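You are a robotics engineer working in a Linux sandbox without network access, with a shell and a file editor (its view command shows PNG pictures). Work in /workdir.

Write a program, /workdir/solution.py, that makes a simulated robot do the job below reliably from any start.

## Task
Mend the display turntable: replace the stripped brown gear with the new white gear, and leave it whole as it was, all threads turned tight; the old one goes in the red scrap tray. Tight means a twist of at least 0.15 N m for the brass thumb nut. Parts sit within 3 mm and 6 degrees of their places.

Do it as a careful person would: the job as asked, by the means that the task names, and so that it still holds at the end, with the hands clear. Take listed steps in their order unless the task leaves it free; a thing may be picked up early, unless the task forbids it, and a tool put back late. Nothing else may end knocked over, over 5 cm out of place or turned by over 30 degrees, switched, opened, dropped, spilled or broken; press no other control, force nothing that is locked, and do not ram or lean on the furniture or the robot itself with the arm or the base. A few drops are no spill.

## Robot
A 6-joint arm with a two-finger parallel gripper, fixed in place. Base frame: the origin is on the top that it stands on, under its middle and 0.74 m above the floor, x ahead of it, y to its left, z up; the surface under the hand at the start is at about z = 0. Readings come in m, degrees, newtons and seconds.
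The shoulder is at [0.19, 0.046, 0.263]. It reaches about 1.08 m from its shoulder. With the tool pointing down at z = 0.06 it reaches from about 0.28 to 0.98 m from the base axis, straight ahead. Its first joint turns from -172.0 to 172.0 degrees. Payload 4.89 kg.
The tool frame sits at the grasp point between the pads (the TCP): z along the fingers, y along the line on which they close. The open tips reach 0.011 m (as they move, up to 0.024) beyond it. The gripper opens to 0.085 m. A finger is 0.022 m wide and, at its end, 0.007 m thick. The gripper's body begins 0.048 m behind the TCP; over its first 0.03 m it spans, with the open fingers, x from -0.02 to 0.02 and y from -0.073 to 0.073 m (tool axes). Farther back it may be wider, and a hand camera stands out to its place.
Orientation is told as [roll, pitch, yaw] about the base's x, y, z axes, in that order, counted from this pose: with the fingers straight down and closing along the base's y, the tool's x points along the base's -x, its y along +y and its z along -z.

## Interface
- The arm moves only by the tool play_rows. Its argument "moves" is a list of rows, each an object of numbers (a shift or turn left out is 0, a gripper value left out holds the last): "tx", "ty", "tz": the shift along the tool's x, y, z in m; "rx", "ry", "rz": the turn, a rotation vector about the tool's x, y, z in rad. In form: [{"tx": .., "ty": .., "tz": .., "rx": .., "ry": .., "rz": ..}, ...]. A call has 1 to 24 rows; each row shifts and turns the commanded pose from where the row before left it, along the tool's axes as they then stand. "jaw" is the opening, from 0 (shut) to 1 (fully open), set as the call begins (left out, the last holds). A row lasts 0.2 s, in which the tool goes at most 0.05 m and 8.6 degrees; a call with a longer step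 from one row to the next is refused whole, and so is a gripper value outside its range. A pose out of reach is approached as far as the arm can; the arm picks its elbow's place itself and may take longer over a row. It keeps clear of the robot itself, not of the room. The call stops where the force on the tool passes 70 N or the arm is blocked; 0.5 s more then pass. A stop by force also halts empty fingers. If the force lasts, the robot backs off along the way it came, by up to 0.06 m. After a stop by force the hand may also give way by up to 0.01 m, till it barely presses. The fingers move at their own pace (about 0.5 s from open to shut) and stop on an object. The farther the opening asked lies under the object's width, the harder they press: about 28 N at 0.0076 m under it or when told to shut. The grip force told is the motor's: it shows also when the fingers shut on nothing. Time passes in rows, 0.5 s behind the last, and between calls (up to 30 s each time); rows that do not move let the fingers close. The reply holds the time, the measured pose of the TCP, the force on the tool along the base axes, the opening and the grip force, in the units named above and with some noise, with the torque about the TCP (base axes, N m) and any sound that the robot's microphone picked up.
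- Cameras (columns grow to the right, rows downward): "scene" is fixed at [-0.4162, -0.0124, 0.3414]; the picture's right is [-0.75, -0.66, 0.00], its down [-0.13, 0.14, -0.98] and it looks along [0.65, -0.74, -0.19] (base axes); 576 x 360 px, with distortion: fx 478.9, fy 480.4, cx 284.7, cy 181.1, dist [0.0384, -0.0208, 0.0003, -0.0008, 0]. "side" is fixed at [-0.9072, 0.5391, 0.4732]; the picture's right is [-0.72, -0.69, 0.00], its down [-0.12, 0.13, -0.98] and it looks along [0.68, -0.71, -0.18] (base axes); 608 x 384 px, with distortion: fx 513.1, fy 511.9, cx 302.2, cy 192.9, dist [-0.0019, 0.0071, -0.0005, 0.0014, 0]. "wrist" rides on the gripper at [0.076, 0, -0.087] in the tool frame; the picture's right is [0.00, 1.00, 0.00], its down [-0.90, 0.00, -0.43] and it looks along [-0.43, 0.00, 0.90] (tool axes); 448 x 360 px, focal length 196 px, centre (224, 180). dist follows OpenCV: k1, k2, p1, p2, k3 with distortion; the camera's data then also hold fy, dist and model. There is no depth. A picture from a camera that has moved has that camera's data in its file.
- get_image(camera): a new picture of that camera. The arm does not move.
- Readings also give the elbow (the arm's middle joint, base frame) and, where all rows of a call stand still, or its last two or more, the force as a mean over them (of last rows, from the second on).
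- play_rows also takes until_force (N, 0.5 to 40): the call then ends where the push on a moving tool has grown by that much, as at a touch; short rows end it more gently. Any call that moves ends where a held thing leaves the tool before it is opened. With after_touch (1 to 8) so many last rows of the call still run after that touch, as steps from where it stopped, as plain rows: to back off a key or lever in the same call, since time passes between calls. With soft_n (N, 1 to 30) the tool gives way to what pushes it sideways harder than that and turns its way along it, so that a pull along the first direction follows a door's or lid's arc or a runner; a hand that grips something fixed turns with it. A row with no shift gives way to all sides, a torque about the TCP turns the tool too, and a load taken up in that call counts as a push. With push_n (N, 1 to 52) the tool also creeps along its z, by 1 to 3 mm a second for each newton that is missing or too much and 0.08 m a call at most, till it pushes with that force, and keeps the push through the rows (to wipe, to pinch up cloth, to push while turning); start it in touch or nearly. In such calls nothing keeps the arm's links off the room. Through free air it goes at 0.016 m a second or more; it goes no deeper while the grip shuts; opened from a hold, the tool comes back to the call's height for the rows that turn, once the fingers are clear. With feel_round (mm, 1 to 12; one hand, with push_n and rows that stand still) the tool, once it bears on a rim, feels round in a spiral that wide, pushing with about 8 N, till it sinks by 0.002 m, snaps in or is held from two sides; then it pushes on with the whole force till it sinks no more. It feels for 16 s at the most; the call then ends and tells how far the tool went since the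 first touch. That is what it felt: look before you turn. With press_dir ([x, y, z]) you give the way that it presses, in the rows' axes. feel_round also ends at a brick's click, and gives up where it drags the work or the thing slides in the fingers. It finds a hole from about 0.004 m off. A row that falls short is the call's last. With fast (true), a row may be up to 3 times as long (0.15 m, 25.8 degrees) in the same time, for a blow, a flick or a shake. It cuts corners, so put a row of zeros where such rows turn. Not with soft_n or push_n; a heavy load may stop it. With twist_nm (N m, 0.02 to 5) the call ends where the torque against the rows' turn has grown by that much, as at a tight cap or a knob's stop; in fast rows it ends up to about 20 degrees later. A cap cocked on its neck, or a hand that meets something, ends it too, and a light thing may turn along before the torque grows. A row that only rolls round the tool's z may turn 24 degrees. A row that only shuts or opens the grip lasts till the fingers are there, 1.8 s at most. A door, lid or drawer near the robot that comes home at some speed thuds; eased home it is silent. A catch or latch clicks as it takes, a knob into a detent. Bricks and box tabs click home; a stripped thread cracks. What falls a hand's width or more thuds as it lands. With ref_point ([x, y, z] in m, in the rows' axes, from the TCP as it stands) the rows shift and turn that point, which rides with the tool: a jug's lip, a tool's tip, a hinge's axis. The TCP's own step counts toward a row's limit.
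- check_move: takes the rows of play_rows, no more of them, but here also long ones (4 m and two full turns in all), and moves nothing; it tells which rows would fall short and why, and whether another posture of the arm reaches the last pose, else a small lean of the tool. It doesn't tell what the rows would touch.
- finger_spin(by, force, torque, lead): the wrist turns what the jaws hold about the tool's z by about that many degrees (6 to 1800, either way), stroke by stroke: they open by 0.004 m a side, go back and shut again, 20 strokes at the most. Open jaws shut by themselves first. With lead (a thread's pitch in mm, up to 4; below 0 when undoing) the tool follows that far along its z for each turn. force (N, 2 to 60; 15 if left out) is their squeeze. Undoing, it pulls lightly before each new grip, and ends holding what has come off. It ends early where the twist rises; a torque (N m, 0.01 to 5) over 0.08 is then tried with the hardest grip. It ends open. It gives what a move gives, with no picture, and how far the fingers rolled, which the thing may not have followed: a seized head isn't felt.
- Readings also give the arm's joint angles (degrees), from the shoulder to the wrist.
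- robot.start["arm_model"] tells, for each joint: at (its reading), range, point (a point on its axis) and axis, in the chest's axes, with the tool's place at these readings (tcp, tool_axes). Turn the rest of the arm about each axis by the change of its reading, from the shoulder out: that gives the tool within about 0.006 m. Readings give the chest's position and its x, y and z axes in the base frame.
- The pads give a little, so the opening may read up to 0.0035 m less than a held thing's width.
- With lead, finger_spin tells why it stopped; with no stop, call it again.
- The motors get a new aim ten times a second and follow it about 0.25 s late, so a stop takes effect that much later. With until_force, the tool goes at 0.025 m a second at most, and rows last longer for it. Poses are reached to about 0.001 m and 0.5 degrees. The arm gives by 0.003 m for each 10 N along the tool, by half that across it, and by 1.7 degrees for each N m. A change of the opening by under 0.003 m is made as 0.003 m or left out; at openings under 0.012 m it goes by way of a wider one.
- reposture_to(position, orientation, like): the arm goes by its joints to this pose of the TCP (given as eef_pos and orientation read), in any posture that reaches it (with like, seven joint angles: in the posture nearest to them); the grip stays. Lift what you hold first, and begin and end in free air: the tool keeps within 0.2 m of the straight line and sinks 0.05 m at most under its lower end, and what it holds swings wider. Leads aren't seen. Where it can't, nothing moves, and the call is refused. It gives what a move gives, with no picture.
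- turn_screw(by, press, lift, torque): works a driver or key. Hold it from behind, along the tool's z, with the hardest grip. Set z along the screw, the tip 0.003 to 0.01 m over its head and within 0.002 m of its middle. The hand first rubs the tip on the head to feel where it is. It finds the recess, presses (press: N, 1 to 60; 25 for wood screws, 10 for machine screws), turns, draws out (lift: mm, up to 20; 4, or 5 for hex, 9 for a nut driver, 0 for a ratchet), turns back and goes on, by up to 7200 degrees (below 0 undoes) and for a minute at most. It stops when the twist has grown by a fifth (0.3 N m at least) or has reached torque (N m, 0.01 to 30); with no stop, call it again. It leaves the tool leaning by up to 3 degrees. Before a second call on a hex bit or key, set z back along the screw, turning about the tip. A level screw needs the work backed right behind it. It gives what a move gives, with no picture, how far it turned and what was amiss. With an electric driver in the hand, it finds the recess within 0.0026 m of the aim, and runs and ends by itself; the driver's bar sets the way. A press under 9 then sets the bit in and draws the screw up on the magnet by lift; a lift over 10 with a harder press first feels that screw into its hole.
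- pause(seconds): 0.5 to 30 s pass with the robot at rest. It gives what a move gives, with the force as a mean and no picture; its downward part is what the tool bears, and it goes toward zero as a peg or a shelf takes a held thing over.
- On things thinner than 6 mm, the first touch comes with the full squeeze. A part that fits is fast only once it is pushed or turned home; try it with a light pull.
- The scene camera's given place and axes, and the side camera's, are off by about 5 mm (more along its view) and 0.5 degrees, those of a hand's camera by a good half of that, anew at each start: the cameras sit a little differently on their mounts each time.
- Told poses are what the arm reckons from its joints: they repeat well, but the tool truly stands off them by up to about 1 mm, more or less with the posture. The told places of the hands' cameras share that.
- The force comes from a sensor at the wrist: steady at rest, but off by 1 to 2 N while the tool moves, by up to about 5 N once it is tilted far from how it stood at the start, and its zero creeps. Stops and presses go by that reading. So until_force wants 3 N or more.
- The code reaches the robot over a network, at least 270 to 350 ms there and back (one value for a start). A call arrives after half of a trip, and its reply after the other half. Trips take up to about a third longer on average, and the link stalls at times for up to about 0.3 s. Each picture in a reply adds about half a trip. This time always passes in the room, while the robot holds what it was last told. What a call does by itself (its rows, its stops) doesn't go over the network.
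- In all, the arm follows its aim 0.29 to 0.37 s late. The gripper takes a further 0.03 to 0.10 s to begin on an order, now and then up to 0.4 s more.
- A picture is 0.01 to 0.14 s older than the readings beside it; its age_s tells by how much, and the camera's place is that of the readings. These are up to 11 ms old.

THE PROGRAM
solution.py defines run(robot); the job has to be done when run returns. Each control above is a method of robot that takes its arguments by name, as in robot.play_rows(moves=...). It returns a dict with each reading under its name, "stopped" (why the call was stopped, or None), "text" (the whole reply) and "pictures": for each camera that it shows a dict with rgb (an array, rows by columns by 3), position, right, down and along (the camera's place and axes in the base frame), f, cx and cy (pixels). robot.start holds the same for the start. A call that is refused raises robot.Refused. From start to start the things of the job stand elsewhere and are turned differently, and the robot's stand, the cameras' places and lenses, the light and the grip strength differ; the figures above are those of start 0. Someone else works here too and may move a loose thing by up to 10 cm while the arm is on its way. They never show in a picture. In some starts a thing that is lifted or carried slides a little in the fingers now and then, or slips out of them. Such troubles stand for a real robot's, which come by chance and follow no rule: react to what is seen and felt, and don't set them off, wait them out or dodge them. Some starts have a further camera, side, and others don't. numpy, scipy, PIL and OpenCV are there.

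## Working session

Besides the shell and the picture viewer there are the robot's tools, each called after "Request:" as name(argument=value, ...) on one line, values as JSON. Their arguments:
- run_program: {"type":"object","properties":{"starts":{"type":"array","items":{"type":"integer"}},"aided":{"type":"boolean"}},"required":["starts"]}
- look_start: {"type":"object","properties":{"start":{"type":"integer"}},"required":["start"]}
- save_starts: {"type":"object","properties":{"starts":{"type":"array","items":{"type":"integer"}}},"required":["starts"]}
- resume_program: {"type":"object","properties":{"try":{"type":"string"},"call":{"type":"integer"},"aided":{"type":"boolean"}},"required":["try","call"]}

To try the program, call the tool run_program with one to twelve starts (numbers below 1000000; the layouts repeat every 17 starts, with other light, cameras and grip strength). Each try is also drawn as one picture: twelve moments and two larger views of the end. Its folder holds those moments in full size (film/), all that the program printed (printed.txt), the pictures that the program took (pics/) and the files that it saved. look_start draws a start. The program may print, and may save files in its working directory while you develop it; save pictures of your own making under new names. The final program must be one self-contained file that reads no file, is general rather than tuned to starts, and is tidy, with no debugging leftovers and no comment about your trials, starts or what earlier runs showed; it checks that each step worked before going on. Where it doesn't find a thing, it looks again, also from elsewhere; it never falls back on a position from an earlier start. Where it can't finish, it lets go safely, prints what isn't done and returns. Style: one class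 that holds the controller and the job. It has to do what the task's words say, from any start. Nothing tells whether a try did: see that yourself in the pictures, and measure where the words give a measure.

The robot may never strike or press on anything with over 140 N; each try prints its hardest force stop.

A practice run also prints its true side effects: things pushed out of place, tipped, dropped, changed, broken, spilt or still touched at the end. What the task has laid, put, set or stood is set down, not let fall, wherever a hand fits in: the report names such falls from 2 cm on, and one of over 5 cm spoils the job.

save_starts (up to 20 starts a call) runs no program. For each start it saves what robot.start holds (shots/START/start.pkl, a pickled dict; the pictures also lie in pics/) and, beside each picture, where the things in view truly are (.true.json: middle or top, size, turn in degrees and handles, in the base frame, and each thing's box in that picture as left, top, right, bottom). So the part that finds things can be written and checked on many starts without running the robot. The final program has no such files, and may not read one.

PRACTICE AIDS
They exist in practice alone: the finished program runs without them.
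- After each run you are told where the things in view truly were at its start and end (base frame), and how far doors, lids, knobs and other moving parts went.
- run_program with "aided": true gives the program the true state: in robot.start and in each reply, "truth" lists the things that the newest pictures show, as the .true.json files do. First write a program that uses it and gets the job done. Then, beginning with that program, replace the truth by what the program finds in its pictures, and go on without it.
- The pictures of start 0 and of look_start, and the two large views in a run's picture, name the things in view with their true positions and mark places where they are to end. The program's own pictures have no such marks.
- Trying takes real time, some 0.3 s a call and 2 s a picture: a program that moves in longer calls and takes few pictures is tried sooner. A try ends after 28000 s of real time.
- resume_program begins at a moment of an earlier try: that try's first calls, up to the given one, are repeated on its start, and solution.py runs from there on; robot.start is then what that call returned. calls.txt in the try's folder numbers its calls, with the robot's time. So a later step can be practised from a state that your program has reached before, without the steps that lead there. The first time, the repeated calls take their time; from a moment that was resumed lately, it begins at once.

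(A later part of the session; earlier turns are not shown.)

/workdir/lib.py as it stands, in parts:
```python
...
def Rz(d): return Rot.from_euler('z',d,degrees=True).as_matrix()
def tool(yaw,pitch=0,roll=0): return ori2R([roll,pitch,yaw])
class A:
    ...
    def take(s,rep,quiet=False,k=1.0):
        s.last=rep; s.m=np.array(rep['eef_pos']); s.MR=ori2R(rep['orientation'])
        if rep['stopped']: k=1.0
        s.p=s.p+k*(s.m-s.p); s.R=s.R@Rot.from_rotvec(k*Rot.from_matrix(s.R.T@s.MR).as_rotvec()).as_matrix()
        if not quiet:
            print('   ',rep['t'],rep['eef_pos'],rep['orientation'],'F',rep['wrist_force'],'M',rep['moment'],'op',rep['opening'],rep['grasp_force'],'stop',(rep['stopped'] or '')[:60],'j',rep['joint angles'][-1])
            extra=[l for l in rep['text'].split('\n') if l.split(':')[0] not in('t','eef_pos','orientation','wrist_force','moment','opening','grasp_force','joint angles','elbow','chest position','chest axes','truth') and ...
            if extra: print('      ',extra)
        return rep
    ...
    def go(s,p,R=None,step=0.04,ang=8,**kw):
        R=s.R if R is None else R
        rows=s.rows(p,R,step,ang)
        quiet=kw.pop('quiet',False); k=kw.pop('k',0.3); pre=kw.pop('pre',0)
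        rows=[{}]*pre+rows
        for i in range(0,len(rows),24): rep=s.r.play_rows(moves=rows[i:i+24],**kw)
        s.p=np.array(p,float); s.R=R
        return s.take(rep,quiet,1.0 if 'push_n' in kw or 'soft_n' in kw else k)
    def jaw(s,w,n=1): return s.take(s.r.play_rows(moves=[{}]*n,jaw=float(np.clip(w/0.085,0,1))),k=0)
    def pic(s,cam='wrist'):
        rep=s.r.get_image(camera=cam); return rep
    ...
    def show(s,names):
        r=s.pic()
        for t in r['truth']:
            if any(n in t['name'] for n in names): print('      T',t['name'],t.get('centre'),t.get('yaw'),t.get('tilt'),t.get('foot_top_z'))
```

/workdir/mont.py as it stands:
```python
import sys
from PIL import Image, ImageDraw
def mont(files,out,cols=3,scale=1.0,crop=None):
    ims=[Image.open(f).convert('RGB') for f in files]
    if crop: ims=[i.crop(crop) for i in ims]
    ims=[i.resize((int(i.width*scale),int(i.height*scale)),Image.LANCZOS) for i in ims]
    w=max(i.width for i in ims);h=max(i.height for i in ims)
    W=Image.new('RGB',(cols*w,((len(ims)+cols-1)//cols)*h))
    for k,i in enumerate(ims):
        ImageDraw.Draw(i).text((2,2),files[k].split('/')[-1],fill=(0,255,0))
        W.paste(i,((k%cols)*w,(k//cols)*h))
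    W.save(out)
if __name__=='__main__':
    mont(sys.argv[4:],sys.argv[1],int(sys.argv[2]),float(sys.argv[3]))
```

```bash
cd /workdir; f=runs/008_start4/printed.txt; grep -v "mean force" $f | cut -c1-150 | head -28; echo ...; grep -v "mean force" $f | grep "T \|, 2[89]\.[0-9]\]" | cut -c1-120 | awk 'NR%3==0' | head -30
```

```text
    311.2 [0.5844, 0.2101, 0.1569] [-0.2, -0.4, 157.9] F [-0.2, -0.1, -0.1] M [0.02, -0.03, -0.02] op 0.0248 38.6 stop  j -149.9
      T brass thumb nut [0.584, 0.21, 0.137] 160.0 1 [0.13, 0.145]
      T brass thumb nut [0.732, 0.206, 0.066] -1.0 0 [0.059, 0.073]
    315.8 [0.605, 0.0994, 0.1504] [-0.1, -0.1, 58.6] F [-0.3, -0.1, -0.7] M [0.02, -0.04, -0.01] op 0.0248 38.9 stop  j -62.3
    317.4 [0.6048, 0.0995, 0.0347] [-0.1, -0.1, 58.7] F [0.1, -0.1, -0.1] M [0.03, 0.0, 0.0] op 0.0248 38.6 stop  j -62.4
    319.6 [0.6049, 0.0994, 0.0264] [0.0, 0.0, 58.7] F [0.0, -0.3, 1.1] M [0.05, 0.01, 0.01] op 0.0248 38.8 stop stopped in row 6: the force on the too
    320.9 [0.6049, 0.0994, 0.0264] [-0.1, 0.0, 58.7] F [-0.1, -0.4, 0.9] M [0.07, -0.02, 0.01] op 0.0403 0.0 stop  j -62.4
    322.7 [0.605, 0.0986, 0.1502] [-0.1, -0.1, 58.7] F [-0.1, 0.0, 0.5] M [0.0, -0.03, -0.02] op 0.0403 0.1 stop  j -62.5
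      T brass thumb nut [0.605, 0.1, 0.007] 60.0 0 [0.0, 0.014]
      T brass thumb nut [0.732, 0.206, 0.066] -1.0 0 [0.059, 0.073]
    326.6 [0.7328, 0.2057, 0.1499] [-0.2, 0.3, -31.7] F [-0.5, -0.1, 0.3] M [0.01, -0.08, -0.01] op 0.0403 0.0 stop  j 37.7
    328.9 [0.7329, 0.2058, 0.0873] [-0.1, 0.2, -31.6] F [0.6, -0.3, 0.6] M [0.04, 0.08, -0.01] op 0.0346 0.0 stop  j 37.6
    330.8 [0.7328, 0.2059, 0.0875] [-0.1, 0.2, -31.5] F [0.3, -0.4, 1.4] M [0.14, 0.09, 0.0] op 0.0248 38.6 stop  j 37.6
    332.0 [0.7327, 0.206, 0.0875] [-0.1, -0.1, -30.8] F [0.9, -0.1, 0.0] M [0.04, 0.08, -0.04] op 0.0248 38.4 stop  j 36.9
    333.2 [0.7328, 0.206, 0.0875] [-0.1, -0.1, -29.9] F [1.1, 0.3, 0.4] M [-0.01, 0.04, -0.06] op 0.0248 38.7 stop  j 36.0
    334.4 [0.7328, 0.206, 0.0875] [-0.1, -0.1, -29.0] F [0.5, 0.3, 0.6] M [-0.04, 0.1, -0.05] op 0.0248 38.3 stop  j 35.0
    335.6 [0.7328, 0.206, 0.0875] [-0.1, -0.1, -27.7] F [0.8, -0.2, 0.5] M [0.06, 0.0, -0.06] op 0.0248 38.8 stop  j 33.8
    336.8 [0.7328, 0.206, 0.0875] [-0.2, -0.1, -26.8] F [3.4, 1.8, 1.0] M [0.03, 0.13, -0.05] op 0.0248 38.9 stop  j 32.9
    339.2 [0.7328, 0.2068, 0.0878] [-0.2, -0.2, 28.3] F [2.2, 2.8, 1.7] M [-0.02, 0.01, -0.02] op 0.0248 38.7 stop  j -22.1
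      T turntable platter [0.753, 0.046, 0.009] -1.0 0 [0.0, 0.018]
      T brass thumb nut [0.605, 0.1, 0.007] 60.0 0 [0.0, 0.014]
      T brass thumb nut [0.732, 0.206, 0.066] 58.0 0 [0.059, 0.073]
    344.6 [0.7326, 0.2061, 0.0869] [-0.1, -0.3, -31.7] F [1.3, 1.4, 1.3] M [0.11, -0.02, 0.0] op 0.0248 39.1 stop  j 37.9
    347.2 [0.7325, 0.2067, 0.0872] [-0.1, -0.4, 28.5] F [3.4, 2.6, 0.6] M [-0.02, 0.02, -0.02] op 0.0248 38.9 stop  j -22.4
    351.8 [0.7329, 0.2057, 0.0874] [0.1, -0.2, -31.5] F [1.2, 1.5, 1.3] M [0.14, -0.08, 0.01] op 0.0248 38.7 stop  j 37.6
    354.8 [0.7329, 0.2065, 0.0874] [0.0, -0.3, 28.7] F [2.9, 2.2, -0.2] M [0.04, -0.01, -0.03] op 0.0248 38.7 stop  j -22.6
    359.6 [0.7323, 0.2059, 0.0871] [0.2, -0.2, -31.5] F [1.2, 2.0, 0.5] M [0.02, -0.05, 0.0] op 0.0248 39.0 stop  j 37.5
    362.2 [0.7324, 0.2061, 0.0876] [0.0, 0.0, 28.4] F [-0.2, 0.3, -0.2] M [0.09, 0.06, -0.02] op 0.0248 39.6 stop  j -22.3
...
      T brass thumb nut [0.605, 0.1, 0.007] 60.0 0 [0.0, 0.014]
      T turntable platter [0.753, 0.046, 0.009] -1.0 0 [0.0, 0.018]
    347.2 [0.7325, 0.2067, 0.0872] [-0.1, -0.4, 28.5] F [3.4, 2.6, 0.6] M [-0.02, 0.02, -0.02] op 0.0248 38.9 stop  j -2
    369.6 [0.7324, 0.2061, 0.0877] [-0.1, 0.0, 28.7] F [-0.3, 0.0, 0.5] M [0.01, -0.04, -0.03] op 0.0248 38.7 stop  j -2
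    393.4 [0.7325, 0.2064, 0.0885] [-0.1, 0.0, 28.9] F [2.3, 2.6, 0.8] M [0.04, -0.07, -0.03] op 0.0248 38.5 stop  j -22
    416.5 [0.7323, 0.2064, 0.0877] [-0.1, 0.0, 28.6] F [1.0, 0.3, -1.9] M [-0.01, 0.02, 0.02] op 0.0248 38.8 stop  j -22
      T brass thumb nut [0.732, 0.206, 0.068] -60.0 0 [0.061, 0.075]
    440.4 [0.7322, 0.2062, 0.0896] [0.0, 0.0, 28.7] F [-0.8, -0.4, 3.2] M [0.04, 0.01, -0.02] op 0.0248 38.6 stop  j -22
    464.3 [0.7324, 0.2062, 0.0904] [-0.1, -0.2, 28.6] F [-1.0, -0.5, 2.5] M [0.03, -0.06, -0.02] op 0.0248 38.6 stop  j 
    486.6 [0.7323, 0.2061, 0.0899] [-0.2, 0.1, 28.5] F [-0.1, 0.0, 0.8] M [0.02, -0.03, -0.02] op 0.0248 38.8 stop  j -2
      T brass thumb nut [0.605, 0.1, 0.007] 60.0 0 [0.0, 0.014]
    511.2 [0.7323, 0.2059, 0.0906] [-0.3, 0.1, 28.5] F [0.0, 0.2, 0.6] M [-0.02, 0.02, -0.01] op 0.0248 38.7 stop  j -22
    535.1 [0.7325, 0.206, 0.0918] [-0.1, 0.0, 28.5] F [-0.3, 0.9, 0.5] M [-0.09, -0.03, -0.02] op 0.0248 38.8 stop  j -2
    557.2 [0.7326, 0.2061, 0.092] [-0.2, 0.1, 28.5] F [-0.3, 0.3, 3.4] M [-0.09, 0.09, -0.03] op 0.0248 38.7 stop  j -22
    575.3 [0.7325, 0.2061, 0.092] [-0.2, -0.1, 28.3] F [1.8, 0.4, -4.6] M [-0.03, 0.08, 0.01] op 0.0248 39.0 stop  j -22
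      T brass thumb nut [0.732, 0.206, 0.071] 60.0 0 [0.064, 0.078]
    594.6 [0.7324, 0.2059, 0.0923] [0.0, -0.2, 28.6] F [0.0, -0.1, 0.4] M [0.02, 0.0, -0.04] op 0.0248 38.8 stop  j -22.
    606.4 [0.7323, 0.2058, 0.0928] [-0.1, 0.1, 28.3] F [0.4, 0.2, -1.4] M [-0.01, -0.02, 0.0] op 0.0248 38.4 stop  j -22
      T brass thumb nut [0.732, 0.206, 0.072] -120.0 0 [0.065, 0.079]
      T brass thumb nut [0.733, 0.205, 0.131] -120.0 22 [0.118, 0.144]
```

```bash
cd /workdir
grep -n " 60[0-9]\.[0-9] s" runs/008_start4/calls.txt
cat > body.py <<'EOF'
def run(robot):
    a=A(robot)
    c=np.array([0.658,0.208,0]); Y=-1.5
    W=lambda x,y,z: c+Rz(Y)@[x,y,z]
    z=0.0925
    for i in range(10):
        a.go(W(0.074,0,z),tool(Y-30),jaw=0.034/0.085,pre=3,quiet=True)
        z+=0.001/6
        r=a.go(W(0.074,0,z),tool(Y+30),k=0,jaw=0,pre=3)
        r=a.go(W(0.074,0,z+0.008),step=0.002,until_force=5)
        if a.m[2]>z+0.005: break
    a.show(['nut','base'])
    a.go(a.p+[0,0,0.06]); a.show(['nut'])
    a.go(W(0.0,-0.11,0.15),tool(Y+60),ang=20/3)
    a.go(W(0.0,-0.11,0.04),tool(Y+60))
    a.go(W(0.0,-0.11,0.015),step=0.002,until_force=4)
    a.jaw(0.06); a.go(W(0.0,-0.11,0.15)); a.show(['nut'])
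    a.go(W(0.01,0,0.13),tool(Y+90)); a.pic()
    a.go(W(0.01,0,0.13),tool(Y)); a.pic()
    a.go(W(0.01,0,0.075),step=0.02); a.pic()
    a.jaw(0); a.pic()
    a.go(W(0.01,0,0.105),step=0.003,until_force=6); a.show(['bridge','gear'])
    a.go(W(0.01,0,0.145),step=0.003,until_force=6); a.show(['bridge','gear'])
    a.go(W(0.01,0,0.16)); a.show(['bridge','gear'])
    a.go(W(-0.14,-0.22,0.16),tool(Y)); a.pic()
    a.go(W(-0.14,-0.22,0.04),tool(Y))
    a.go(W(-0.14,-0.22,0.015),step=0.002,until_force=4)
    a.jaw(0.06); a.pic(); a.go(W(-0.14,-0.22,0.15)); a.show(['bridge','gear'])
    for yw in (-90,0,90,150):
        a.go(W(0.02,0,0.135)+Rz(Y+yw)@[0.04,0,0],tool(Y+yw)); a.pic()
    a.go(W(0.035,0,0.135),tool(Y),jaw=0.035/0.085)
    a.go(W(0.035,0,0.09),step=0.02); a.pic()
    a.go(W(0.035,0,0.0635),step=0.003,until_force=4); a.show(['gear'])
    a.jaw(0); a.show(['gear'])
    a.go(W(0.035,0,0.095),step=0.003,until_force=6); a.show(['gear'])
    a.go(W(0.035,0,0.15)); a.show(['gear'])
    a.go([0.868,0.306,0.15],tool(Y)); a.pic()
    a.go([0.868,0.306,0.05],tool(Y))
    a.go([0.868,0.306,0.02],step=0.002,until_force=4)
    a.jaw(0.04); a.pic(); a.go([0.868,0.306,0.15]); a.show(['gear'])
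    for yw in (0,90,150,-90):
        a.go(W(0.03,0,0.135)+Rz(Y+yw)@[0.05,0,0],tool(Y+yw)); a.pic()
EOF
cat lib.py body.py > solution.py
```

```text
197:197 600.8 s play_rows
198:198 602.1 s play_rows
199:199 604.8 s play_rows
200:200 606.4 s play_rows
201:201 606.7 s get_image
202:202 609.2 s play_rows
203:203 609.5 s get_image
```

Request:
resume_program(try="008_start4", call=199, aided=true)

```text
start 4: the program ran to its end; ended at 723 s after 72 calls; force stops 0; side effects: none; picture: runs/009_start4/film.png
truly, at the start (base frame, m): turntable base middle [0.659, 0.209, 0.054], turned -2.0 degrees; large blue gear middle [0.643, 0.209, 0.053], turned -2.0 degrees; new white gear middle [0.35, 0.331, 0.014], turned -92.0 degrees; red gear bridge middle [0.659, 0.209, 0.061], turned -2.0 degrees; turntable platter middle [0.643, 0.209, 0.087], turned -2.0 degrees; brass thumb nut middle [0.585, 0.211, 0.066], turned -2.0 degrees; brass thumb nut middle [0.733, 0.206, 0.066], turned -2.0 degrees; white spindle cap middle [0.643, 0.209, 0.106], turned -2.0 degrees; stripped brown gear middle [0.694, 0.209, 0.039], turned -2.0 degrees; red scrap tray top [0.868, 0.306, 0.004], turned 10.0 degrees; blue spares tray middle [0.375, 0.309, 0.006], turned 7.0 degrees
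truly, at the end (base frame, m): turntable base middle [0.658, 0.208, 0.054], turned -2.0 degrees; large blue gear middle [0.642, 0.208, 0.053], turned -1.0 degrees; new white gear middle [0.35, 0.331, 0.014], turned -92.0 degrees; red gear bridge middle [0.502, -0.008, 0.01], turned -2.0 degrees; turntable platter middle [0.753, 0.046, 0.009], turned -1.0 degrees; brass thumb nut middle [0.605, 0.1, 0.007], turned 60.0 degrees; brass thumb nut middle [0.656, 0.099, 0.007], turned 29.0 degrees; white spindle cap middle [0.553, 0.063, 0.009], turned -2.0 degrees; stripped brown gear middle [0.868, 0.307, 0.014], turned -1.0 degrees; red scrap tray top [0.868, 0.306, 0.004], turned 10.0 degrees; red scrap tray middle [0.868, 0.306, 0.011], turned 10.0 degrees; turntable leaflet middle [0.599, 0.52, 0.133], turned 6.0 degrees; blue spares tray middle [0.375, 0.309, 0.006], turned 7.0 degrees
e [0.502, -0.008, 0.01] -2.0 0 [0.0, 0.02]
      T stripped brown gear [0.692, 0.208, 0.039] -1.0 0 [0.029, 0.05]
    697.4 [0.6928, 0.207, 0.0946] [-0.1, 0.0, -1.6] F [1.0, 0.0, 0.8] M [-0.01, 0.12, -0.02] op 0.0148 38.7 stop  j 8.2
      T large blue gear [0.642, 0.208, 0.053] -1.0 0 [0.029, 0.078]
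      T new white gear [0.35, 0.331, 0.014] -92.0 0 [0.004, 0.025]
      T red gear bridge [0.502, -0.008, 0.01] -2.0 0 [0.0, 0.02]
      T stripped brown gear [0.693, 0.208, 0.071] -1.0 0 [0.06, 0.081]
    699.3 [0.6927, 0.207, 0.1505] [-0.1, 0.0, -1.6] F [0.7, 0.1, 0.4] M [-0.02, 0.09, -0.04] op 0.0148 38.5 stop  j 8.2
      T large blue gear [0.642, 0.208, 0.053] -1.0 0 [0.029, 0.078]
      T new white gear [0.35, 0.331, 0.014] -92.0 0 [0.004, 0.025]
      T red gear bridge [0.502, -0.008, 0.01] -2.0 0 [0.0, 0.02]
      T stripped brown gear [0.692, 0.208, 0.126] -1.0 0 [0.116, 0.137]
    702.0 [0.8683, 0.3062, 0.1496] [-0.1, 0.1, -1.6] F [0.1, 0.3, 0.7] M [-0.04, -0.02, -0.01] op 0.0148 38.3 stop  j 13.5
    704.1 [0.8681, 0.3058, 0.0499] [-0.1, 0.0, -1.6] F [0.3, -0.6, 0.7] M [0.08, 0.02, 0.0] op 0.0148 39.0 stop  j 13.5
    706.7 [0.8686, 0.3062, 0.039] [-0.1, 0.0, -1.6] F [0.1, -0.4, 0.9] M [0.06, -0.03, 0.0] op 0.0148 38.6 stop stopped in row 9: the force on the tool changed by as much a j 13.5
    708.1 [0.8686, 0.3062, 0.039] [-0.1, 0.0, -1.6] F [0.0, -0.4, 0.9] M [0.06, -0.01, -0.01] op 0.04 0.1 stop  j 13.5
       ['mean force: [-0.01, -0.44, 0.55]']
    710.3 [0.8674, 0.3059, 0.1501] [-0.1, -0.1, -1.6] F [0.1, -0.3, 0.5] M [0.05, 0.0, -0.03] op 0.04 0.0 stop  j 13.5
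      T large blue gear [0.642, 0.208, 0.053] -1.0 0 [0.029, 0.078]
      T new white gear [0.35, 0.331, 0.014] -92.0 0 [0.004, 0.025]
      T red gear bridge [0.502, -0.008, 0.01] -2.0 0 [0.0, 0.02]
      T stripped brown gear [0.868, 0.307, 0.014] -1.0 0 [0.004, 0.025]
    712.8 [0.7373, 0.2053, 0.1344] [0.0, -0.2, -1.6] F [0.7, 0.3, 0.6] M [-0.04, 0.1, -0.01] op 0.04 0.0 stop  j 7.6
    716.7 [0.6896, 0.2574, 0.1343] [0.1, 0.0, 88.7] F [0.4, -0.4, 0.4] M [0.07, 0.03, 0.0] op 0.04 0.1 stop  j -77.9
    719.8 [0.645, 0.2329, 0.1347] [-0.1, 0.0, 148.7] F [0.2, -0.2, 0.1] M [0.03, 0.01, 0.01] op 0.04 0.0 stop  j -139.4
    722.3 [0.6564, 0.2115, 0.1346] [-0.1, 0.0, -177.3] F [0.0, -0.3, 0.5] M [0.04, 0.0, -0.01] op 0.04 0.1 stop  j -175.4
       ['out of reach, approached as far as the arm can: row 5 (row 5: joint 6 at its end (1 is at the shoulder); short by 0.005 m and 6.0 degrees)']
```

```bash
cd /workdir; f=runs/009_start4/printed.txt; grep -v "mean force" $f | grep -v "new white\|T large" | cut -c1-140 | head -62; ls runs/009_start4/pics/*wrist.png | xargs -n1 basename | tr '\n' ' '
```

```text
    611.6 [0.7316, 0.2055, 0.0924] [-0.1, 0.1, 28.5] F [-1.8, -3.5, 1.8] M [0.05, 0.11, -0.04] op 0.0248 39.0 stop  j -22.5
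    613.1 [0.7317, 0.2059, 0.0924] [0.0, 0.1, 28.4] F [-0.1, -0.3, 1.6] M [-0.04, 0.1, 0.02] op 0.0248 38.8 stop stopped in row 3: the force
    619.9 [0.7319, 0.2059, 0.0927] [0.3, 0.1, 28.8] F [1.1, -0.3, 1.1] M [0.04, 0.12, -0.01] op 0.0248 38.6 stop  j -22.8
    621.9 [0.7315, 0.206, 0.1005] [0.3, 0.1, 28.7] F [0.1, 0.3, 0.4] M [-0.04, -0.02, -0.03] op 0.0248 38.7 stop  j -22.7
      T turntable base [0.658, 0.208, 0.054] -2.0 0 [0.0, 0.107]
      T brass thumb nut [0.605, 0.1, 0.007] 60.0 0 [0.0, 0.014]
      T brass thumb nut [0.732, 0.206, 0.08] 0.0 0 [0.073, 0.087]
    623.8 [0.7311, 0.206, 0.1604] [0.3, 0.0, 28.7] F [0.3, -0.7, 0.2] M [0.1, 0.02, -0.03] op 0.0248 39.2 stop  j -22.7
      T brass thumb nut [0.605, 0.1, 0.007] 60.0 0 [0.0, 0.014]
      T brass thumb nut [0.732, 0.206, 0.14] 0.0 0 [0.133, 0.147]
    626.3 [0.6555, 0.0974, 0.1491] [-0.3, -0.1, 58.5] F [0.0, 0.2, 0.6] M [-0.02, -0.01, 0.0] op 0.0248 38.9 stop  j -62.1
    627.9 [0.6554, 0.0982, 0.0392] [0.0, -0.4, 58.5] F [0.1, -0.3, 0.6] M [0.04, -0.01, -0.01] op 0.0248 39.1 stop  j -62.1
    630.6 [0.6558, 0.0983, 0.0273] [0.0, -0.3, 58.5] F [0.7, 0.1, 1.6] M [-0.01, 0.06, -0.01] op 0.0248 38.8 stop stopped in row 9: the forc
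    632.0 [0.6558, 0.0983, 0.0272] [0.0, -0.3, 58.5] F [0.6, -0.4, 1.2] M [0.05, 0.06, -0.01] op 0.0598 0.1 stop  j -62.1
    633.8 [0.6548, 0.0978, 0.1502] [-0.1, -0.4, 58.5] F [0.0, 0.3, 1.0] M [-0.06, -0.02, -0.01] op 0.0598 0.1 stop  j -62.1
      T brass thumb nut [0.605, 0.1, 0.007] 60.0 0 [0.0, 0.014]
      T brass thumb nut [0.656, 0.099, 0.007] 29.0 0 [0.0, 0.014]
    636.1 [0.6676, 0.2084, 0.1299] [0.3, 0.5, 88.8] F [0.0, -0.3, 0.4] M [0.04, -0.02, -0.02] op 0.0598 0.0 stop  j -81.7
    640.0 [0.6676, 0.208, 0.1298] [0.0, 0.1, -1.6] F [0.4, -0.4, 0.3] M [0.05, 0.01, -0.01] op 0.0598 0.1 stop  j 8.5
    642.1 [0.6679, 0.2079, 0.0749] [0.0, 0.2, -1.6] F [0.5, 0.0, 0.3] M [0.0, 0.05, 0.0] op 0.0598 0.1 stop  j 8.4
    644.6 [0.6678, 0.2079, 0.0752] [0.1, 0.1, -1.6] F [0.9, 0.1, 0.2] M [0.0, 0.11, -0.01] op 0.0382 38.2 stop  j 8.4
    648.5 [0.6672, 0.2079, 0.1047] [0.0, 0.1, -1.6] F [0.7, -0.1, -0.8] M [0.0, 0.06, -0.01] op 0.0382 38.5 stop  j 8.4
      T red gear bridge [0.657, 0.208, 0.091] -2.0 0 [0.08, 0.101]
      T stripped brown gear [0.692, 0.209, 0.039] -1.0 0 [0.029, 0.05]
    652.9 [0.6671, 0.208, 0.1449] [0.0, 0.1, -1.6] F [0.7, 0.5, -1.1] M [-0.06, 0.07, -0.02] op 0.0382 38.9 stop  j 8.4
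      T red gear bridge [0.657, 0.208, 0.131] -2.0 0 [0.121, 0.141]
      T stripped brown gear [0.692, 0.209, 0.039] -1.0 0 [0.029, 0.05]
    654.6 [0.6674, 0.2078, 0.1603] [0.0, 0.1, -1.6] F [0.7, 0.4, -1.0] M [-0.05, 0.07, -0.03] op 0.0382 38.4 stop  j 8.4
      T red gear bridge [0.657, 0.208, 0.146] -2.0 0 [0.136, 0.156]
      T stripped brown gear [0.692, 0.209, 0.039] -1.0 0 [0.029, 0.05]
    657.5 [0.5117, -0.0083, 0.1597] [0.0, 0.1, -1.6] F [0.4, 0.5, -0.6] M [-0.08, 0.05, -0.02] op 0.0382 38.7 stop  j -16.7
    659.6 [0.5124, -0.0081, 0.0401] [0.0, 0.1, -1.6] F [0.3, 0.2, -0.1] M [-0.03, 0.02, 0.0] op 0.0382 38.6 stop  j -16.7
    662.8 [0.5125, -0.0082, 0.0237] [0.0, 0.0, -1.6] F [0.7, -0.1, 0.9] M [0.0, -0.12, -0.02] op 0.0382 38.7 stop stopped in row 11: the for
    664.2 [0.5125, -0.0081, 0.0236] [0.0, 0.0, -1.6] F [0.5, -0.3, 1.0] M [0.05, 0.06, 0.0] op 0.0605 0.0 stop  j -16.7
    666.5 [0.5123, -0.0079, 0.1506] [0.0, -0.1, -1.6] F [0.7, 0.1, 0.5] M [-0.01, 0.1, -0.02] op 0.0605 0.0 stop  j -16.7
      T red gear bridge [0.502, -0.008, 0.01] -2.0 0 [0.0, 0.02]
      T stripped brown gear [0.692, 0.209, 0.039] -1.0 0 [0.029, 0.05]
    670.4 [0.6765, 0.1684, 0.135] [-0.1, 0.0, -91.4] F [0.4, 0.4, 0.2] M [-0.05, 0.03, -0.02] op 0.0605 0.1 stop  j 94.5
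    674.3 [0.7175, 0.2064, 0.1351] [-0.1, 0.1, -1.5] F [0.3, 0.2, 0.6] M [-0.04, 0.01, -0.01] op 0.0605 0.1 stop  j 7.8
    678.2 [0.6784, 0.2483, 0.1345] [-0.1, 0.1, 88.9] F [0.4, -0.3, 0.2] M [0.04, 0.03, -0.01] op 0.0605 0.0 stop  j -78.6
    681.4 [0.6434, 0.2287, 0.1347] [-0.3, 0.1, 148.6] F [0.5, -0.1, 1.7] M [0.0, 0.05, -0.02] op 0.0605 0.1 stop  j -139.6
    686.6 [0.6927, 0.2072, 0.1349] [-0.1, 0.0, -1.7] F [0.8, 0.2, 0.0] M [-0.03, 0.09, -0.01] op 0.0353 0.1 stop  j 8.3
    688.2 [0.6928, 0.2073, 0.0906] [-0.1, 0.0, -1.6] F [0.7, 0.1, 0.8] M [-0.03, 0.07, -0.01] op 0.0353 0.1 stop  j 8.2
    691.5 [0.6926, 0.207, 0.0633] [-0.1, 0.0, -1.6] F [0.5, 0.1, 0.5] M [0.0, 0.05, 0.01] op 0.0353 0.1 stop  j 8.2
      T red gear bridge [0.502, -0.008, 0.01] -2.0 0 [0.0, 0.02]
      T stripped brown gear [0.692, 0.209, 0.039] -1.0 0 [0.029, 0.05]
    693.6 [0.6926, 0.207, 0.0636] [-0.1, 0.0, -1.6] F [0.9, 0.3, 0.8] M [-0.01, 0.07, 0.0] op 0.0148 39.1 stop  j 8.2
      T red gear bridge [0.502, -0.008, 0.01] -2.0 0 [0.0, 0.02]
      T stripped brown gear [0.692, 0.208, 0.039] -1.0 0 [0.029, 0.05]
    697.4 [0.6928, 0.207, 0.0946] [-0.1, 0.0, -1.6] F [1.0, 0.0, 0.8] M [-0.01, 0.12, -0.02] op 0.0148 38.7 stop  j 8.2
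      T red gear bridge [0.502, -0.008, 0.01] -2.0 0 [0.0, 0.02]
      T stripped brown gear [0.693, 0.208, 0.071] -1.0 0 [0.06, 0.081]
    699.3 [0.6927, 0.207, 0.1505] [-0.1, 0.0, -1.6] F [0.7, 0.1, 0.4] M [-0.02, 0.09, -0.04] op 0.0148 38.5 stop  j 8.2
      T red gear bridge [0.502, -0.008, 0.01] -2.0 0 [0.0, 0.02]
      T stripped brown gear [0.692, 0.208, 0.126] -1.0 0 [0.116, 0.137]
    702.0 [0.8683, 0.3062, 0.1496] [-0.1, 0.1, -1.6] F [0.1, 0.3, 0.7] M [-0.04, -0.02, -0.01] op 0.0148 38.3 stop  j 13.5
    704.1 [0.8681, 0.3058, 0.0499] [-0.1, 0.0, -1.6] F [0.3, -0.6, 0.7] M [0.08, 0.02, 0.0] op 0.0148 39.0 stop  j 13.5
    706.7 [0.8686, 0.3062, 0.039] [-0.1, 0.0, -1.6] F [0.1, -0.4, 0.9] M [0.06, -0.03, 0.0] op 0.0148 38.6 stop stopped in row 9: the force 
    708.1 [0.8686, 0.3062, 0.039] [-0.1, 0.0, -1.6] F [0.0, -0.4, 0.9] M [0.06, -0.01, -0.01] op 0.04 0.1 stop  j 13.5
    710.3 [0.8674, 0.3059, 0.1501] [-0.1, -0.1, -1.6] F [0.1, -0.3, 0.5] M [0.05, 0.0, -0.03] op 0.04 0.0 stop  j 13.5
      T red gear bridge [0.502, -0.008, 0.01] -2.0 0 [0.0, 0.02]
      T stripped brown gear [0.868, 0.307, 0.014] -1.0 0 [0.004, 0.025]
244_wrist.png 246_wrist.png 253_wrist.png 255_wrist.png 257_wrist.png 259_wrist.png 261_wrist.png 263_wrist.png 265_wrist.png 267_wrist.png 269_wrist.png 274_wrist.png 276_wrist.png 278_wrist.png 280_wrist.png 282_wrist.png 284_wrist.png 287_wrist.png 289_wrist.png 291_wrist.png 293_wrist.png 296_wrist.png 298_wrist.png 302_wrist.png 304_wrist.png 306_wrist.png 308_wrist.png 310_wrist.png 312_wrist.png 
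```

```bash
cd /workdir
cd runs/009_start4/pics; python3 -c "
import sys,glob; sys.path.insert(0,'/workdir')
from mont import mont
mont([f'{n}_wrist.png' for n in (253,259,265,274,278,289,293,306,310)],'/workdir/tmp/a.png',3,1.3,(0,0,448,290))
"
```

```text
(no output)
```

View /workdir/tmp/a.png

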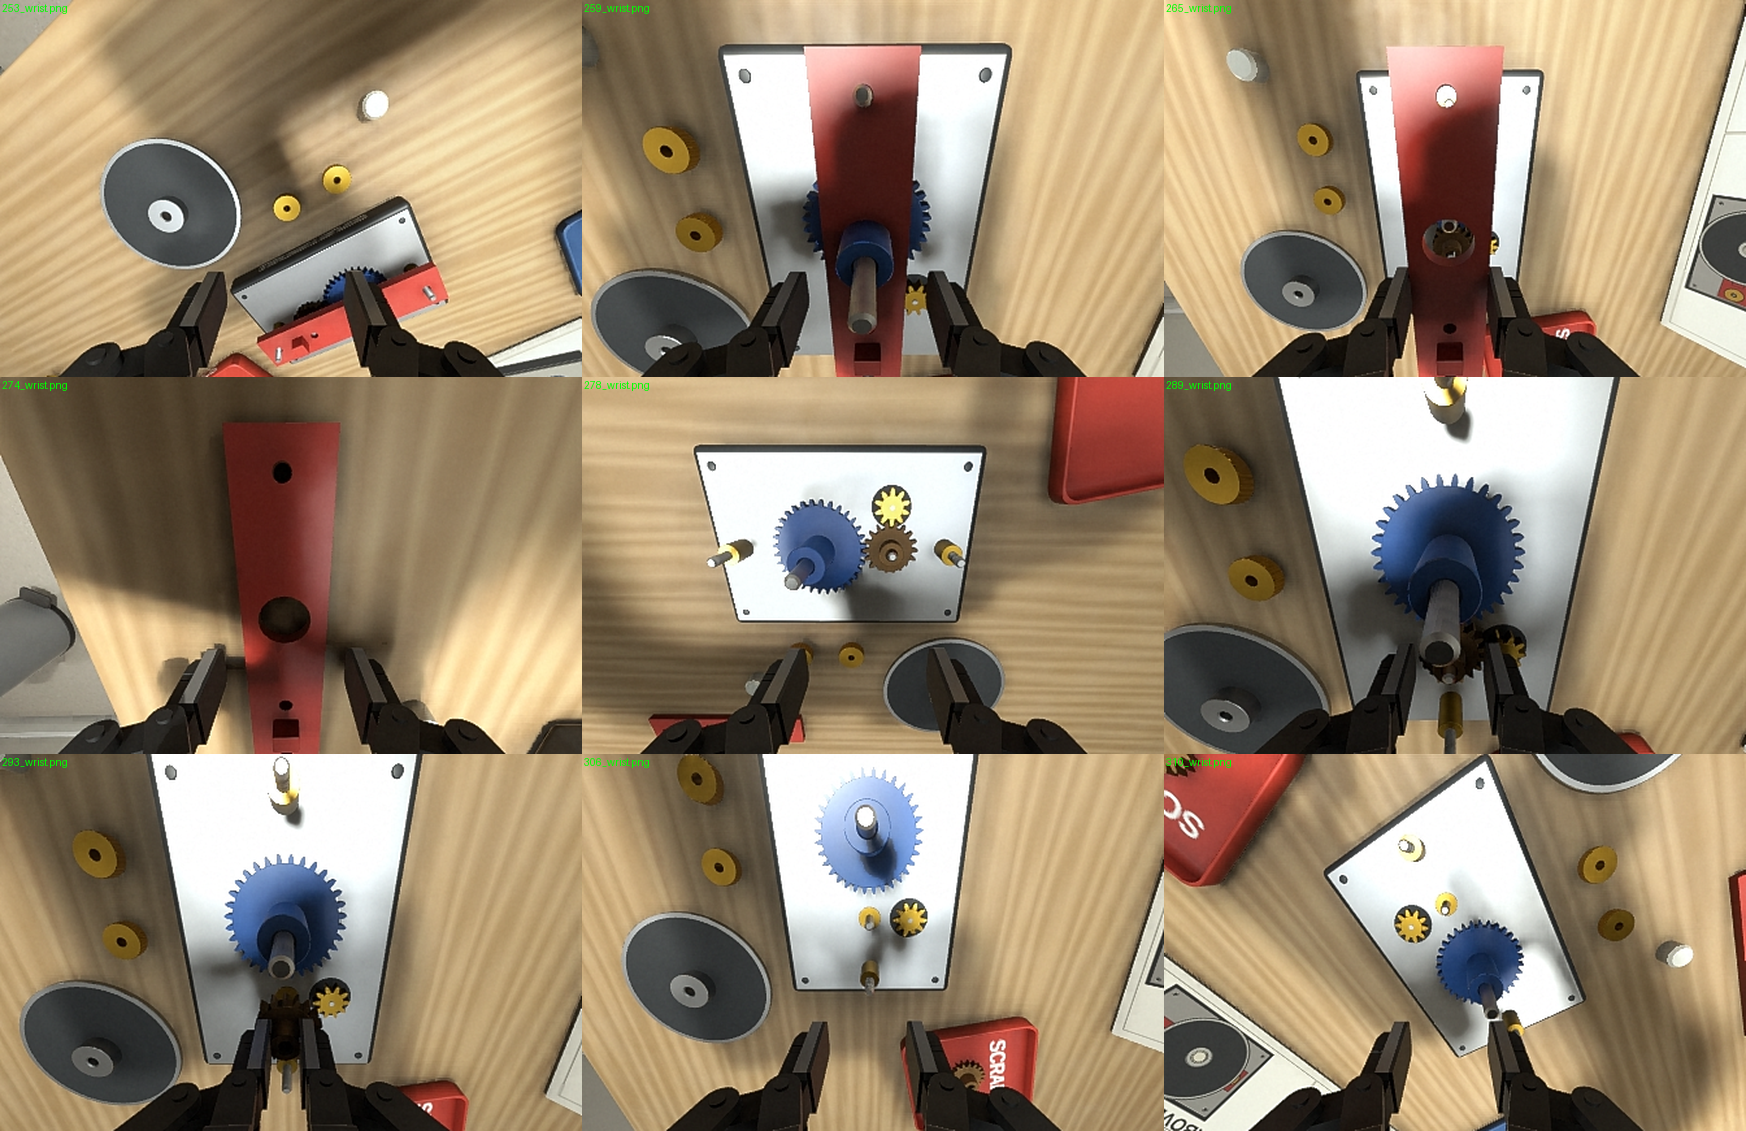

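```bash
cd /workdir; grep " 710\.[0-9] s" runs/009_start4/calls.txt
python3 - <<'EOF'
s=open('lib.py').read()
s=s.replace("""            print('   ',rep['t'],rep['eef_pos'],rep['orientation'],'F',rep['wrist_force'],'M',rep['moment'],'op',rep['opening'],rep['grasp_force'],'stop',(rep['stopped'] or '')[:60],'j',rep['joint angles'][-1])""",
"""            print(rep['t'],*rep['eef_pos'],'|',*rep['orientation'],'F',*rep['wrist_force'],'Mz',rep['moment'][2],'op',rep['opening'],(rep['stopped'] or '')[:70])""")
s=s.replace("('joints allow','stopped in row')","('joints allow','stopped','mean force')")
s=s.replace("quiet=kw.pop('quiet',False)","quiet=kw.pop('quiet',not any(k in kw for k in ('until_force','push_n','twist_nm','soft_n')))")
s=s.replace("""jaw=float(np.clip(w/0.085,0,1))),k=0)""","""jaw=float(np.clip(w/0.085,0,1))),w>0,k=0)""")
open('lib.py','w').write(s)
EOF
cat > body.py <<'EOF'
def run(robot):
    a=A(robot)
    c=np.array([0.658,0.208,0]); Y=-1.5
    W=lambda x,y,z: c+Rz(Y)@[x,y,z]
    a.go([0.40,0.331,0.15],tool(Y)); a.pic()
    a.go([0.35,0.331,0.15],tool(Y),jaw=0.04/0.085); a.pic()
    a.go([0.40,0.331,0.07],tool(Y)); a.pic()
    a.go([0.35,0.331,0.07],tool(Y)); a.pic()
    a.go([0.35,0.331,0.039],step=0.01); a.pic()
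    a.jaw(0); a.pic()
    a.go([0.35,0.331,0.15]); a.show(['white gear'])
    a.go(W(0.0345,0,0.15)); a.show(['white gear'])
    a.go(W(0.0345,0,0.10)); a.pic()
    a.go(W(0.0345,0,0.06),step=0.002,until_force=4); a.show(['white gear','large'])
    for d in (3,6,9,12):
        a.go(a.p+[0,0,0.001],tool(Y+d))
        a.go(W(0.0345,0,0.06),step=0.002,until_force=4); a.show(['white gear','large'])
        if a.m[2]<0.065: break
    a.jaw(0.03); a.go(W(0.0345,0,0.15)); a.show(['white gear','large'])
    a.go(W(0.07,0,0.14),tool(Y)); a.pic()
    # bridge
    a.go([0.5123,-0.008,0.15],tool(Y),jaw=0.06/0.085); a.pic()
    a.go([0.5123,-0.008,0.024],step=0.03); a.jaw(0)
    a.go([0.5123,-0.008,0.16]); a.show(['bridge'])
    a.go(W(0.01,0,0.16)); a.go(W(0.01,0,0.14)); a.show(['bridge'])
    a.go(W(0.01,0,0.11),step=0.005,until_force=4)
    a.go(W(0.01,0,0.07),step=0.002,until_force=4); a.show(['bridge'])
EOF
cat lib.py body.py > solution.py
```

```text
262 710.3 s play_rows
263 710.6 s get_image
```

Request:
resume_program(try="009_start4", call=262, aided=true)

```text
start 4: the program ran to its end; ended at 771 s after 43 calls; force stops 0; side effects: tt bridge is still touched; picture: runs/010_start4/film.png
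truly, at the start (base frame, m): turntable base middle [0.659, 0.209, 0.054], turned -2.0 degrees; large blue gear middle [0.643, 0.209, 0.053], turned -2.0 degrees; new white gear middle [0.35, 0.331, 0.014], turned -92.0 degrees; red gear bridge middle [0.659, 0.209, 0.061], turned -2.0 degrees; turntable platter middle [0.643, 0.209, 0.087], turned -2.0 degrees; brass thumb nut middle [0.585, 0.211, 0.066], turned -2.0 degrees; brass thumb nut middle [0.733, 0.206, 0.066], turned -2.0 degrees; white spindle cap middle [0.643, 0.209, 0.106], turned -2.0 degrees; stripped brown gear middle [0.694, 0.209, 0.039], turned -2.0 degrees; red scrap tray top [0.868, 0.306, 0.004], turned 10.0 degrees; blue spares tray middle [0.375, 0.309, 0.006], turned 7.0 degrees
truly, at the end (base frame, m): turntable base middle [0.658, 0.208, 0.054], turned -2.0 degrees; large blue gear middle [0.642, 0.208, 0.053], turned -1.0 degrees; new white gear middle [0.692, 0.207, 0.039], turned -85.0 degrees; red gear bridge middle [0.658, 0.208, 0.062], turned -2.0 degrees; turntable platter middle [0.753, 0.046, 0.009], turned -1.0 degrees; brass thumb nut middle [0.605, 0.1, 0.007], turned 60.0 degrees; brass thumb nut middle [0.656, 0.099, 0.007], turned 29.0 degrees; white spindle cap middle [0.553, 0.063, 0.009], turned -2.0 degrees; stripped brown gear middle [0.868, 0.307, 0.014], turned -1.0 degrees; red scrap tray top [0.868, 0.306, 0.004], turned 10.0 degrees; red scrap tray middle [0.868, 0.306, 0.011], turned 10.0 degrees; turntable leaflet middle [0.599, 0.52, 0.133], turned 6.0 degrees; blue spares tray middle [0.375, 0.309, 0.006], turned 7.0 degrees; folded blue t-shirt middle [0.794, 0.356, -0.321], turned 1.0 degrees
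724.0 0.3502 0.3303 0.0393 | 0.0 0.3 -1.1 F 0.4 0.3 1.8 Mz 0.0 op 0.0148 
      T new white gear [0.35, 0.33, 0.126] -92.0 0 [0.115, 0.136]
      T new white gear [0.692, 0.207, 0.128] -91.0 0 [0.117, 0.139]
736.6 0.6929 0.2072 0.0705 | 0.0 0.3 -0.9 F 1.1 0.1 0.7 Mz 0.1 op 0.0148 stopped in row 19: the force on the tool changed by as much as was ask
      T large blue gear [0.642, 0.208, 0.053] -1.0 0 [0.029, 0.078]
      T new white gear [0.692, 0.207, 0.047] -91.0 0 [0.037, 0.058]
740.0 0.6924 0.2071 0.0697 | 0.0 -0.3 1.1 F 1.0 0.0 1.1 Mz 0.04 op 0.0148 stopped in row 4: the force on the tool changed by as much as was aske
      T large blue gear [0.642, 0.208, 0.053] -1.0 0 [0.029, 0.078]
      T new white gear [0.692, 0.207, 0.046] -89.0 0 [0.036, 0.057]
743.9 0.693 0.2071 0.0628 | -0.1 0.2 4.5 F 1.7 -0.3 0.9 Mz 0.0 op 0.0148 stopped in row 6: the force on the tool changed by as much as was aske
      T large blue gear [0.642, 0.208, 0.053] -1.0 0 [0.029, 0.078]
      T new white gear [0.692, 0.207, 0.04] -85.0 0 [0.029, 0.05]
      T large blue gear [0.642, 0.208, 0.053] -1.0 0 [0.029, 0.078]
      T new white gear [0.692, 0.207, 0.039] -85.0 0 [0.029, 0.05]
756.9 0.5118 -0.0082 0.0242 | 0.0 0.0 -1.7 F 0.6 1.0 2.3 Mz 0.04 op 0.0382 
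      T red gear bridge [0.502, -0.008, 0.146] -2.0 0 [0.136, 0.156]
      T red gear bridge [0.658, 0.208, 0.124] -2.0 1 [0.113, 0.135]
765.7 0.6675 0.2075 0.1103 | 0.0 0.0 -1.7 F 1.0 0.1 -0.9 Mz 0.0 op 0.0382 
770.4 0.6675 0.2076 0.0791 | 0.0 0.0 -1.7 F 0.7 0.5 -0.8 Mz -0.01 op 0.0382 stopped in row 19: the force on the tool changed by as much as was ask
      T red gear bridge [0.658, 0.208, 0.062] -2.0 1 [0.051, 0.073]
```

```bash
cd /workdir; ls runs/010_start4/pics/*wrist.png | xargs -n1 basename | tr '\n' ' '
```

```text
307_wrist.png 309_wrist.png 311_wrist.png 313_wrist.png 315_wrist.png 317_wrist.png 319_wrist.png 321_wrist.png 323_wrist.png 325_wrist.png 328_wrist.png 332_wrist.png 335_wrist.png 337_wrist.png 339_wrist.png 343_wrist.png 346_wrist.png 349_wrist.png 
```

```bash
cd /workdir; grep " 770\.[0-9] s" runs/010_start4/calls.txt
cat > body.py <<'EOF'
def run(robot):
    a=A(robot)
    c=np.array([0.658,0.208,0]); Y=-1.5
    W=lambda x,y,z: c+Rz(Y)@[x,y,z]
    a.go(W(0.01,0,0.07),step=0.001,until_force=6); a.show(['bridge'])
    a.jaw(0.05); a.go(W(0.01,0,0.15)); a.show(['bridge'])
    for (px,py),x,half in (((0.6558,0.0985),0.074,30),((0.605,0.0995),-0.074,60)):
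        a.go([px,py,0.15],tool(Y),jaw=0.04/0.085); a.pic()
        a.go([px,py,0.06]); a.pic()
        a.go([px,py,0.0275],step=0.02); a.jaw(0)
        a.go([px,py,0.15]); a.pic()
        a.go(W(x,0,0.15),tool(Y+half)); a.go(W(x,0,0.11)); a.pic()
        a.go(W(x,0,0.085),step=0.002,until_force=4); a.show(['nut'])
        z=a.m[2]-0.0005; z0=z
        for i in range(45):
            z-=0.001*half/180
            r=a.go(W(x,0,z),tool(Y-half),k=0,jaw=0,pre=3,twist_nm=0.1,ang=8,quiet=i>1 and i%8>0)
            if r['stopped']: print(i,r['text'].split('\n')[1:7],r['stopped'][:90]); 
            if r['stopped'] and i*half/180>5: break
            a.go(W(x,0,z),tool(Y+half),jaw=0.034/0.085,pre=3,quiet=True)
        y=a.last['orientation'][2]
        for j in range(12):
            y-=1.0
            r=a.go(W(x,0,z),tool(y),k=0,quiet=False)
            if r['moment'][2]>0.3: break
        a.jaw(0.036); a.show(['nut','base'])
        a.go(W(x,0,0.15))
EOF
cat lib.py body.py > solution.py
```

```text
304 770.4 s play_rows
305 770.7 s get_image
```

Request:
resume_program(try="010_start4", call=304, aided=true)

```text
start 4: the program ran to its end; ended at 1271 s after 164 calls; force stops 0; side effects: none; picture: runs/011_start4/film.png
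truly, at the start (base frame, m): turntable base middle [0.659, 0.209, 0.054], turned -2.0 degrees; large blue gear middle [0.643, 0.209, 0.053], turned -2.0 degrees; new white gear middle [0.35, 0.331, 0.014], turned -92.0 degrees; red gear bridge middle [0.659, 0.209, 0.061], turned -2.0 degrees; turntable platter middle [0.643, 0.209, 0.087], turned -2.0 degrees; brass thumb nut middle [0.585, 0.211, 0.066], turned -2.0 degrees; brass thumb nut middle [0.733, 0.206, 0.066], turned -2.0 degrees; white spindle cap middle [0.643, 0.209, 0.106], turned -2.0 degrees; stripped brown gear middle [0.694, 0.209, 0.039], turned -2.0 degrees; red scrap tray top [0.868, 0.306, 0.004], turned 10.0 degrees; blue spares tray middle [0.375, 0.309, 0.006], turned 7.0 degrees
truly, at the end (base frame, m): turntable base middle [0.657, 0.207, 0.054], turned -1.0 degrees; large blue gear middle [0.641, 0.208, 0.053], turned -1.0 degrees; new white gear middle [0.691, 0.207, 0.039], turned -85.0 degrees; red gear bridge middle [0.657, 0.207, 0.061], turned -1.0 degrees; turntable platter middle [0.753, 0.046, 0.009], turned -1.0 degrees; brass thumb nut middle [0.583, 0.209, 0.066], turned 91.0 degrees; brass thumb nut middle [0.731, 0.205, 0.066], turned 55.0 degrees; white spindle cap middle [0.553, 0.063, 0.009], turned -2.0 degrees; stripped brown gear middle [0.868, 0.307, 0.014], turned -1.0 degrees; red scrap tray top [0.868, 0.306, 0.004], turned 10.0 degrees; blue spares tray middle [0.375, 0.309, 0.006], turned 7.0 degrees; turntable leaflet middle [0.599, 0.52, 0.133], turned 6.0 degrees; red scrap tray middle [0.868, 0.306, 0.011], turned 10.0 degrees
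p 0.0248 
1045.6 0.7325 0.206 0.0874 | 0.0 0.0 19.5 F 1.0 -1.0 3.1 Mz 0.07 op 0.0248 
1046.8 0.7324 0.206 0.0874 | -0.1 0.0 18.5 F 3.5 -2.4 3.3 Mz 0.06 op 0.0248 
1048.0 0.7324 0.206 0.0874 | -0.1 -0.1 17.2 F 1.2 -1.2 4.0 Mz 0.03 op 0.0245 
1049.2 0.7324 0.206 0.0874 | -0.1 -0.1 16.3 F 1.6 -1.1 3.7 Mz 0.05 op 0.0245 
1050.4 0.7325 0.206 0.0873 | -0.1 -0.1 15.4 F 1.6 -0.7 3.6 Mz 0.08 op 0.0245 
1051.6 0.7325 0.206 0.0873 | -0.1 -0.1 14.5 F 1.6 -0.5 4.1 Mz 0.08 op 0.0245 
1052.8 0.7325 0.206 0.0873 | -0.1 -0.1 13.5 F 1.3 0.0 3.6 Mz 0.11 op 0.0245 
1053.9 0.7325 0.206 0.0873 | -0.1 -0.1 12.6 F 0.7 -0.9 3.6 Mz 0.1 op 0.0245 
1055.1 0.7324 0.206 0.0873 | -0.1 -0.1 11.6 F 0.7 -1.6 4.1 Mz 0.13 op 0.0245 
      T turntable base [0.658, 0.208, 0.054] -2.0 0 [0.0, 0.107]
      T brass thumb nut [0.605, 0.1, 0.007] 60.0 0 [0.0, 0.014]
      T brass thumb nut [0.732, 0.206, 0.066] 55.0 0 [0.059, 0.073]
1065.8 0.605 0.0995 0.0275 | 0.0 0.2 -1.2 F 0.7 -0.1 1.4 Mz -0.01 op 0.0248 
1075.5 0.5838 0.2102 0.0922 | 0.0 -0.1 58.3 F 1.4 -0.3 -1.3 Mz 0.0 op 0.0248 stopped in row 11: the force on the tool changed by as much as was ask
      T brass thumb nut [0.584, 0.21, 0.072] 120.0 0 [0.065, 0.079]
      T brass thumb nut [0.732, 0.206, 0.066] 55.0 0 [0.059, 0.073]
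1080.6 0.5838 0.2102 0.0919 | 0.1 0.0 -61.4 F -0.4 0.2 4.1 Mz 0.0 op 0.0248 
1090.4 0.5838 0.21 0.0913 | 0.1 0.2 -61.5 F -1.9 1.7 1.3 Mz -0.01 op 0.0248 
1161.0 0.5836 0.2096 0.0907 | 0.1 0.2 -61.4 F -3.4 1.2 4.0 Mz 0.01 op 0.0248 
1243.8 0.5836 0.2084 0.0877 | 0.0 0.1 -61.6 F -3.9 -3.7 5.4 Mz 0.01 op 0.0248 
18 ['eef_pos: [0.5836, 0.2095, 0.086]', 'orientation: [0.0, -0.1, 44.4]', 'wrist_force: [0.3, -0.2, 1.5]', 'moment: [0.0, 0.06, -0.11]', 'opening: 0.0245', 'grasp_force: 38.5'] stopped in row 7: the torque grew by the amount asked; the commanded pose is now the measu
1262.5 0.5836 0.2096 0.0859 | 0.0 0.0 44.3 F -2.6 -2.7 1.9 Mz 0.27 op 0.0245 
1263.7 0.5837 0.2096 0.0859 | 0.0 0.2 43.6 F -2.3 -2.5 1.6 Mz 0.27 op 0.0245 
1264.9 0.5837 0.2096 0.0859 | 0.0 0.4 42.5 F -3.0 -3.2 2.0 Mz 0.29 op 0.0245 
1266.1 0.5837 0.2096 0.0859 | 0.0 0.2 41.4 F -2.3 -2.7 2.0 Mz 0.27 op 0.0245 
1267.3 0.584 0.2098 0.0858 | -0.1 0.3 40.6 F -3.0 -2.4 1.3 Mz 0.31 op 0.0245 
      T turntable base [0.657, 0.207, 0.054] -1.0 0 [0.0, 0.107]
      T brass thumb nut [0.583, 0.209, 0.066] 91.0 0 [0.059, 0.073]
      T brass thumb nut [0.731, 0.205, 0.066] 55.0 0 [0.059, 0.073]
      T moon base [0.352, 0.212, -0.242] 90.0 0 [-0.258, -0.226]
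```

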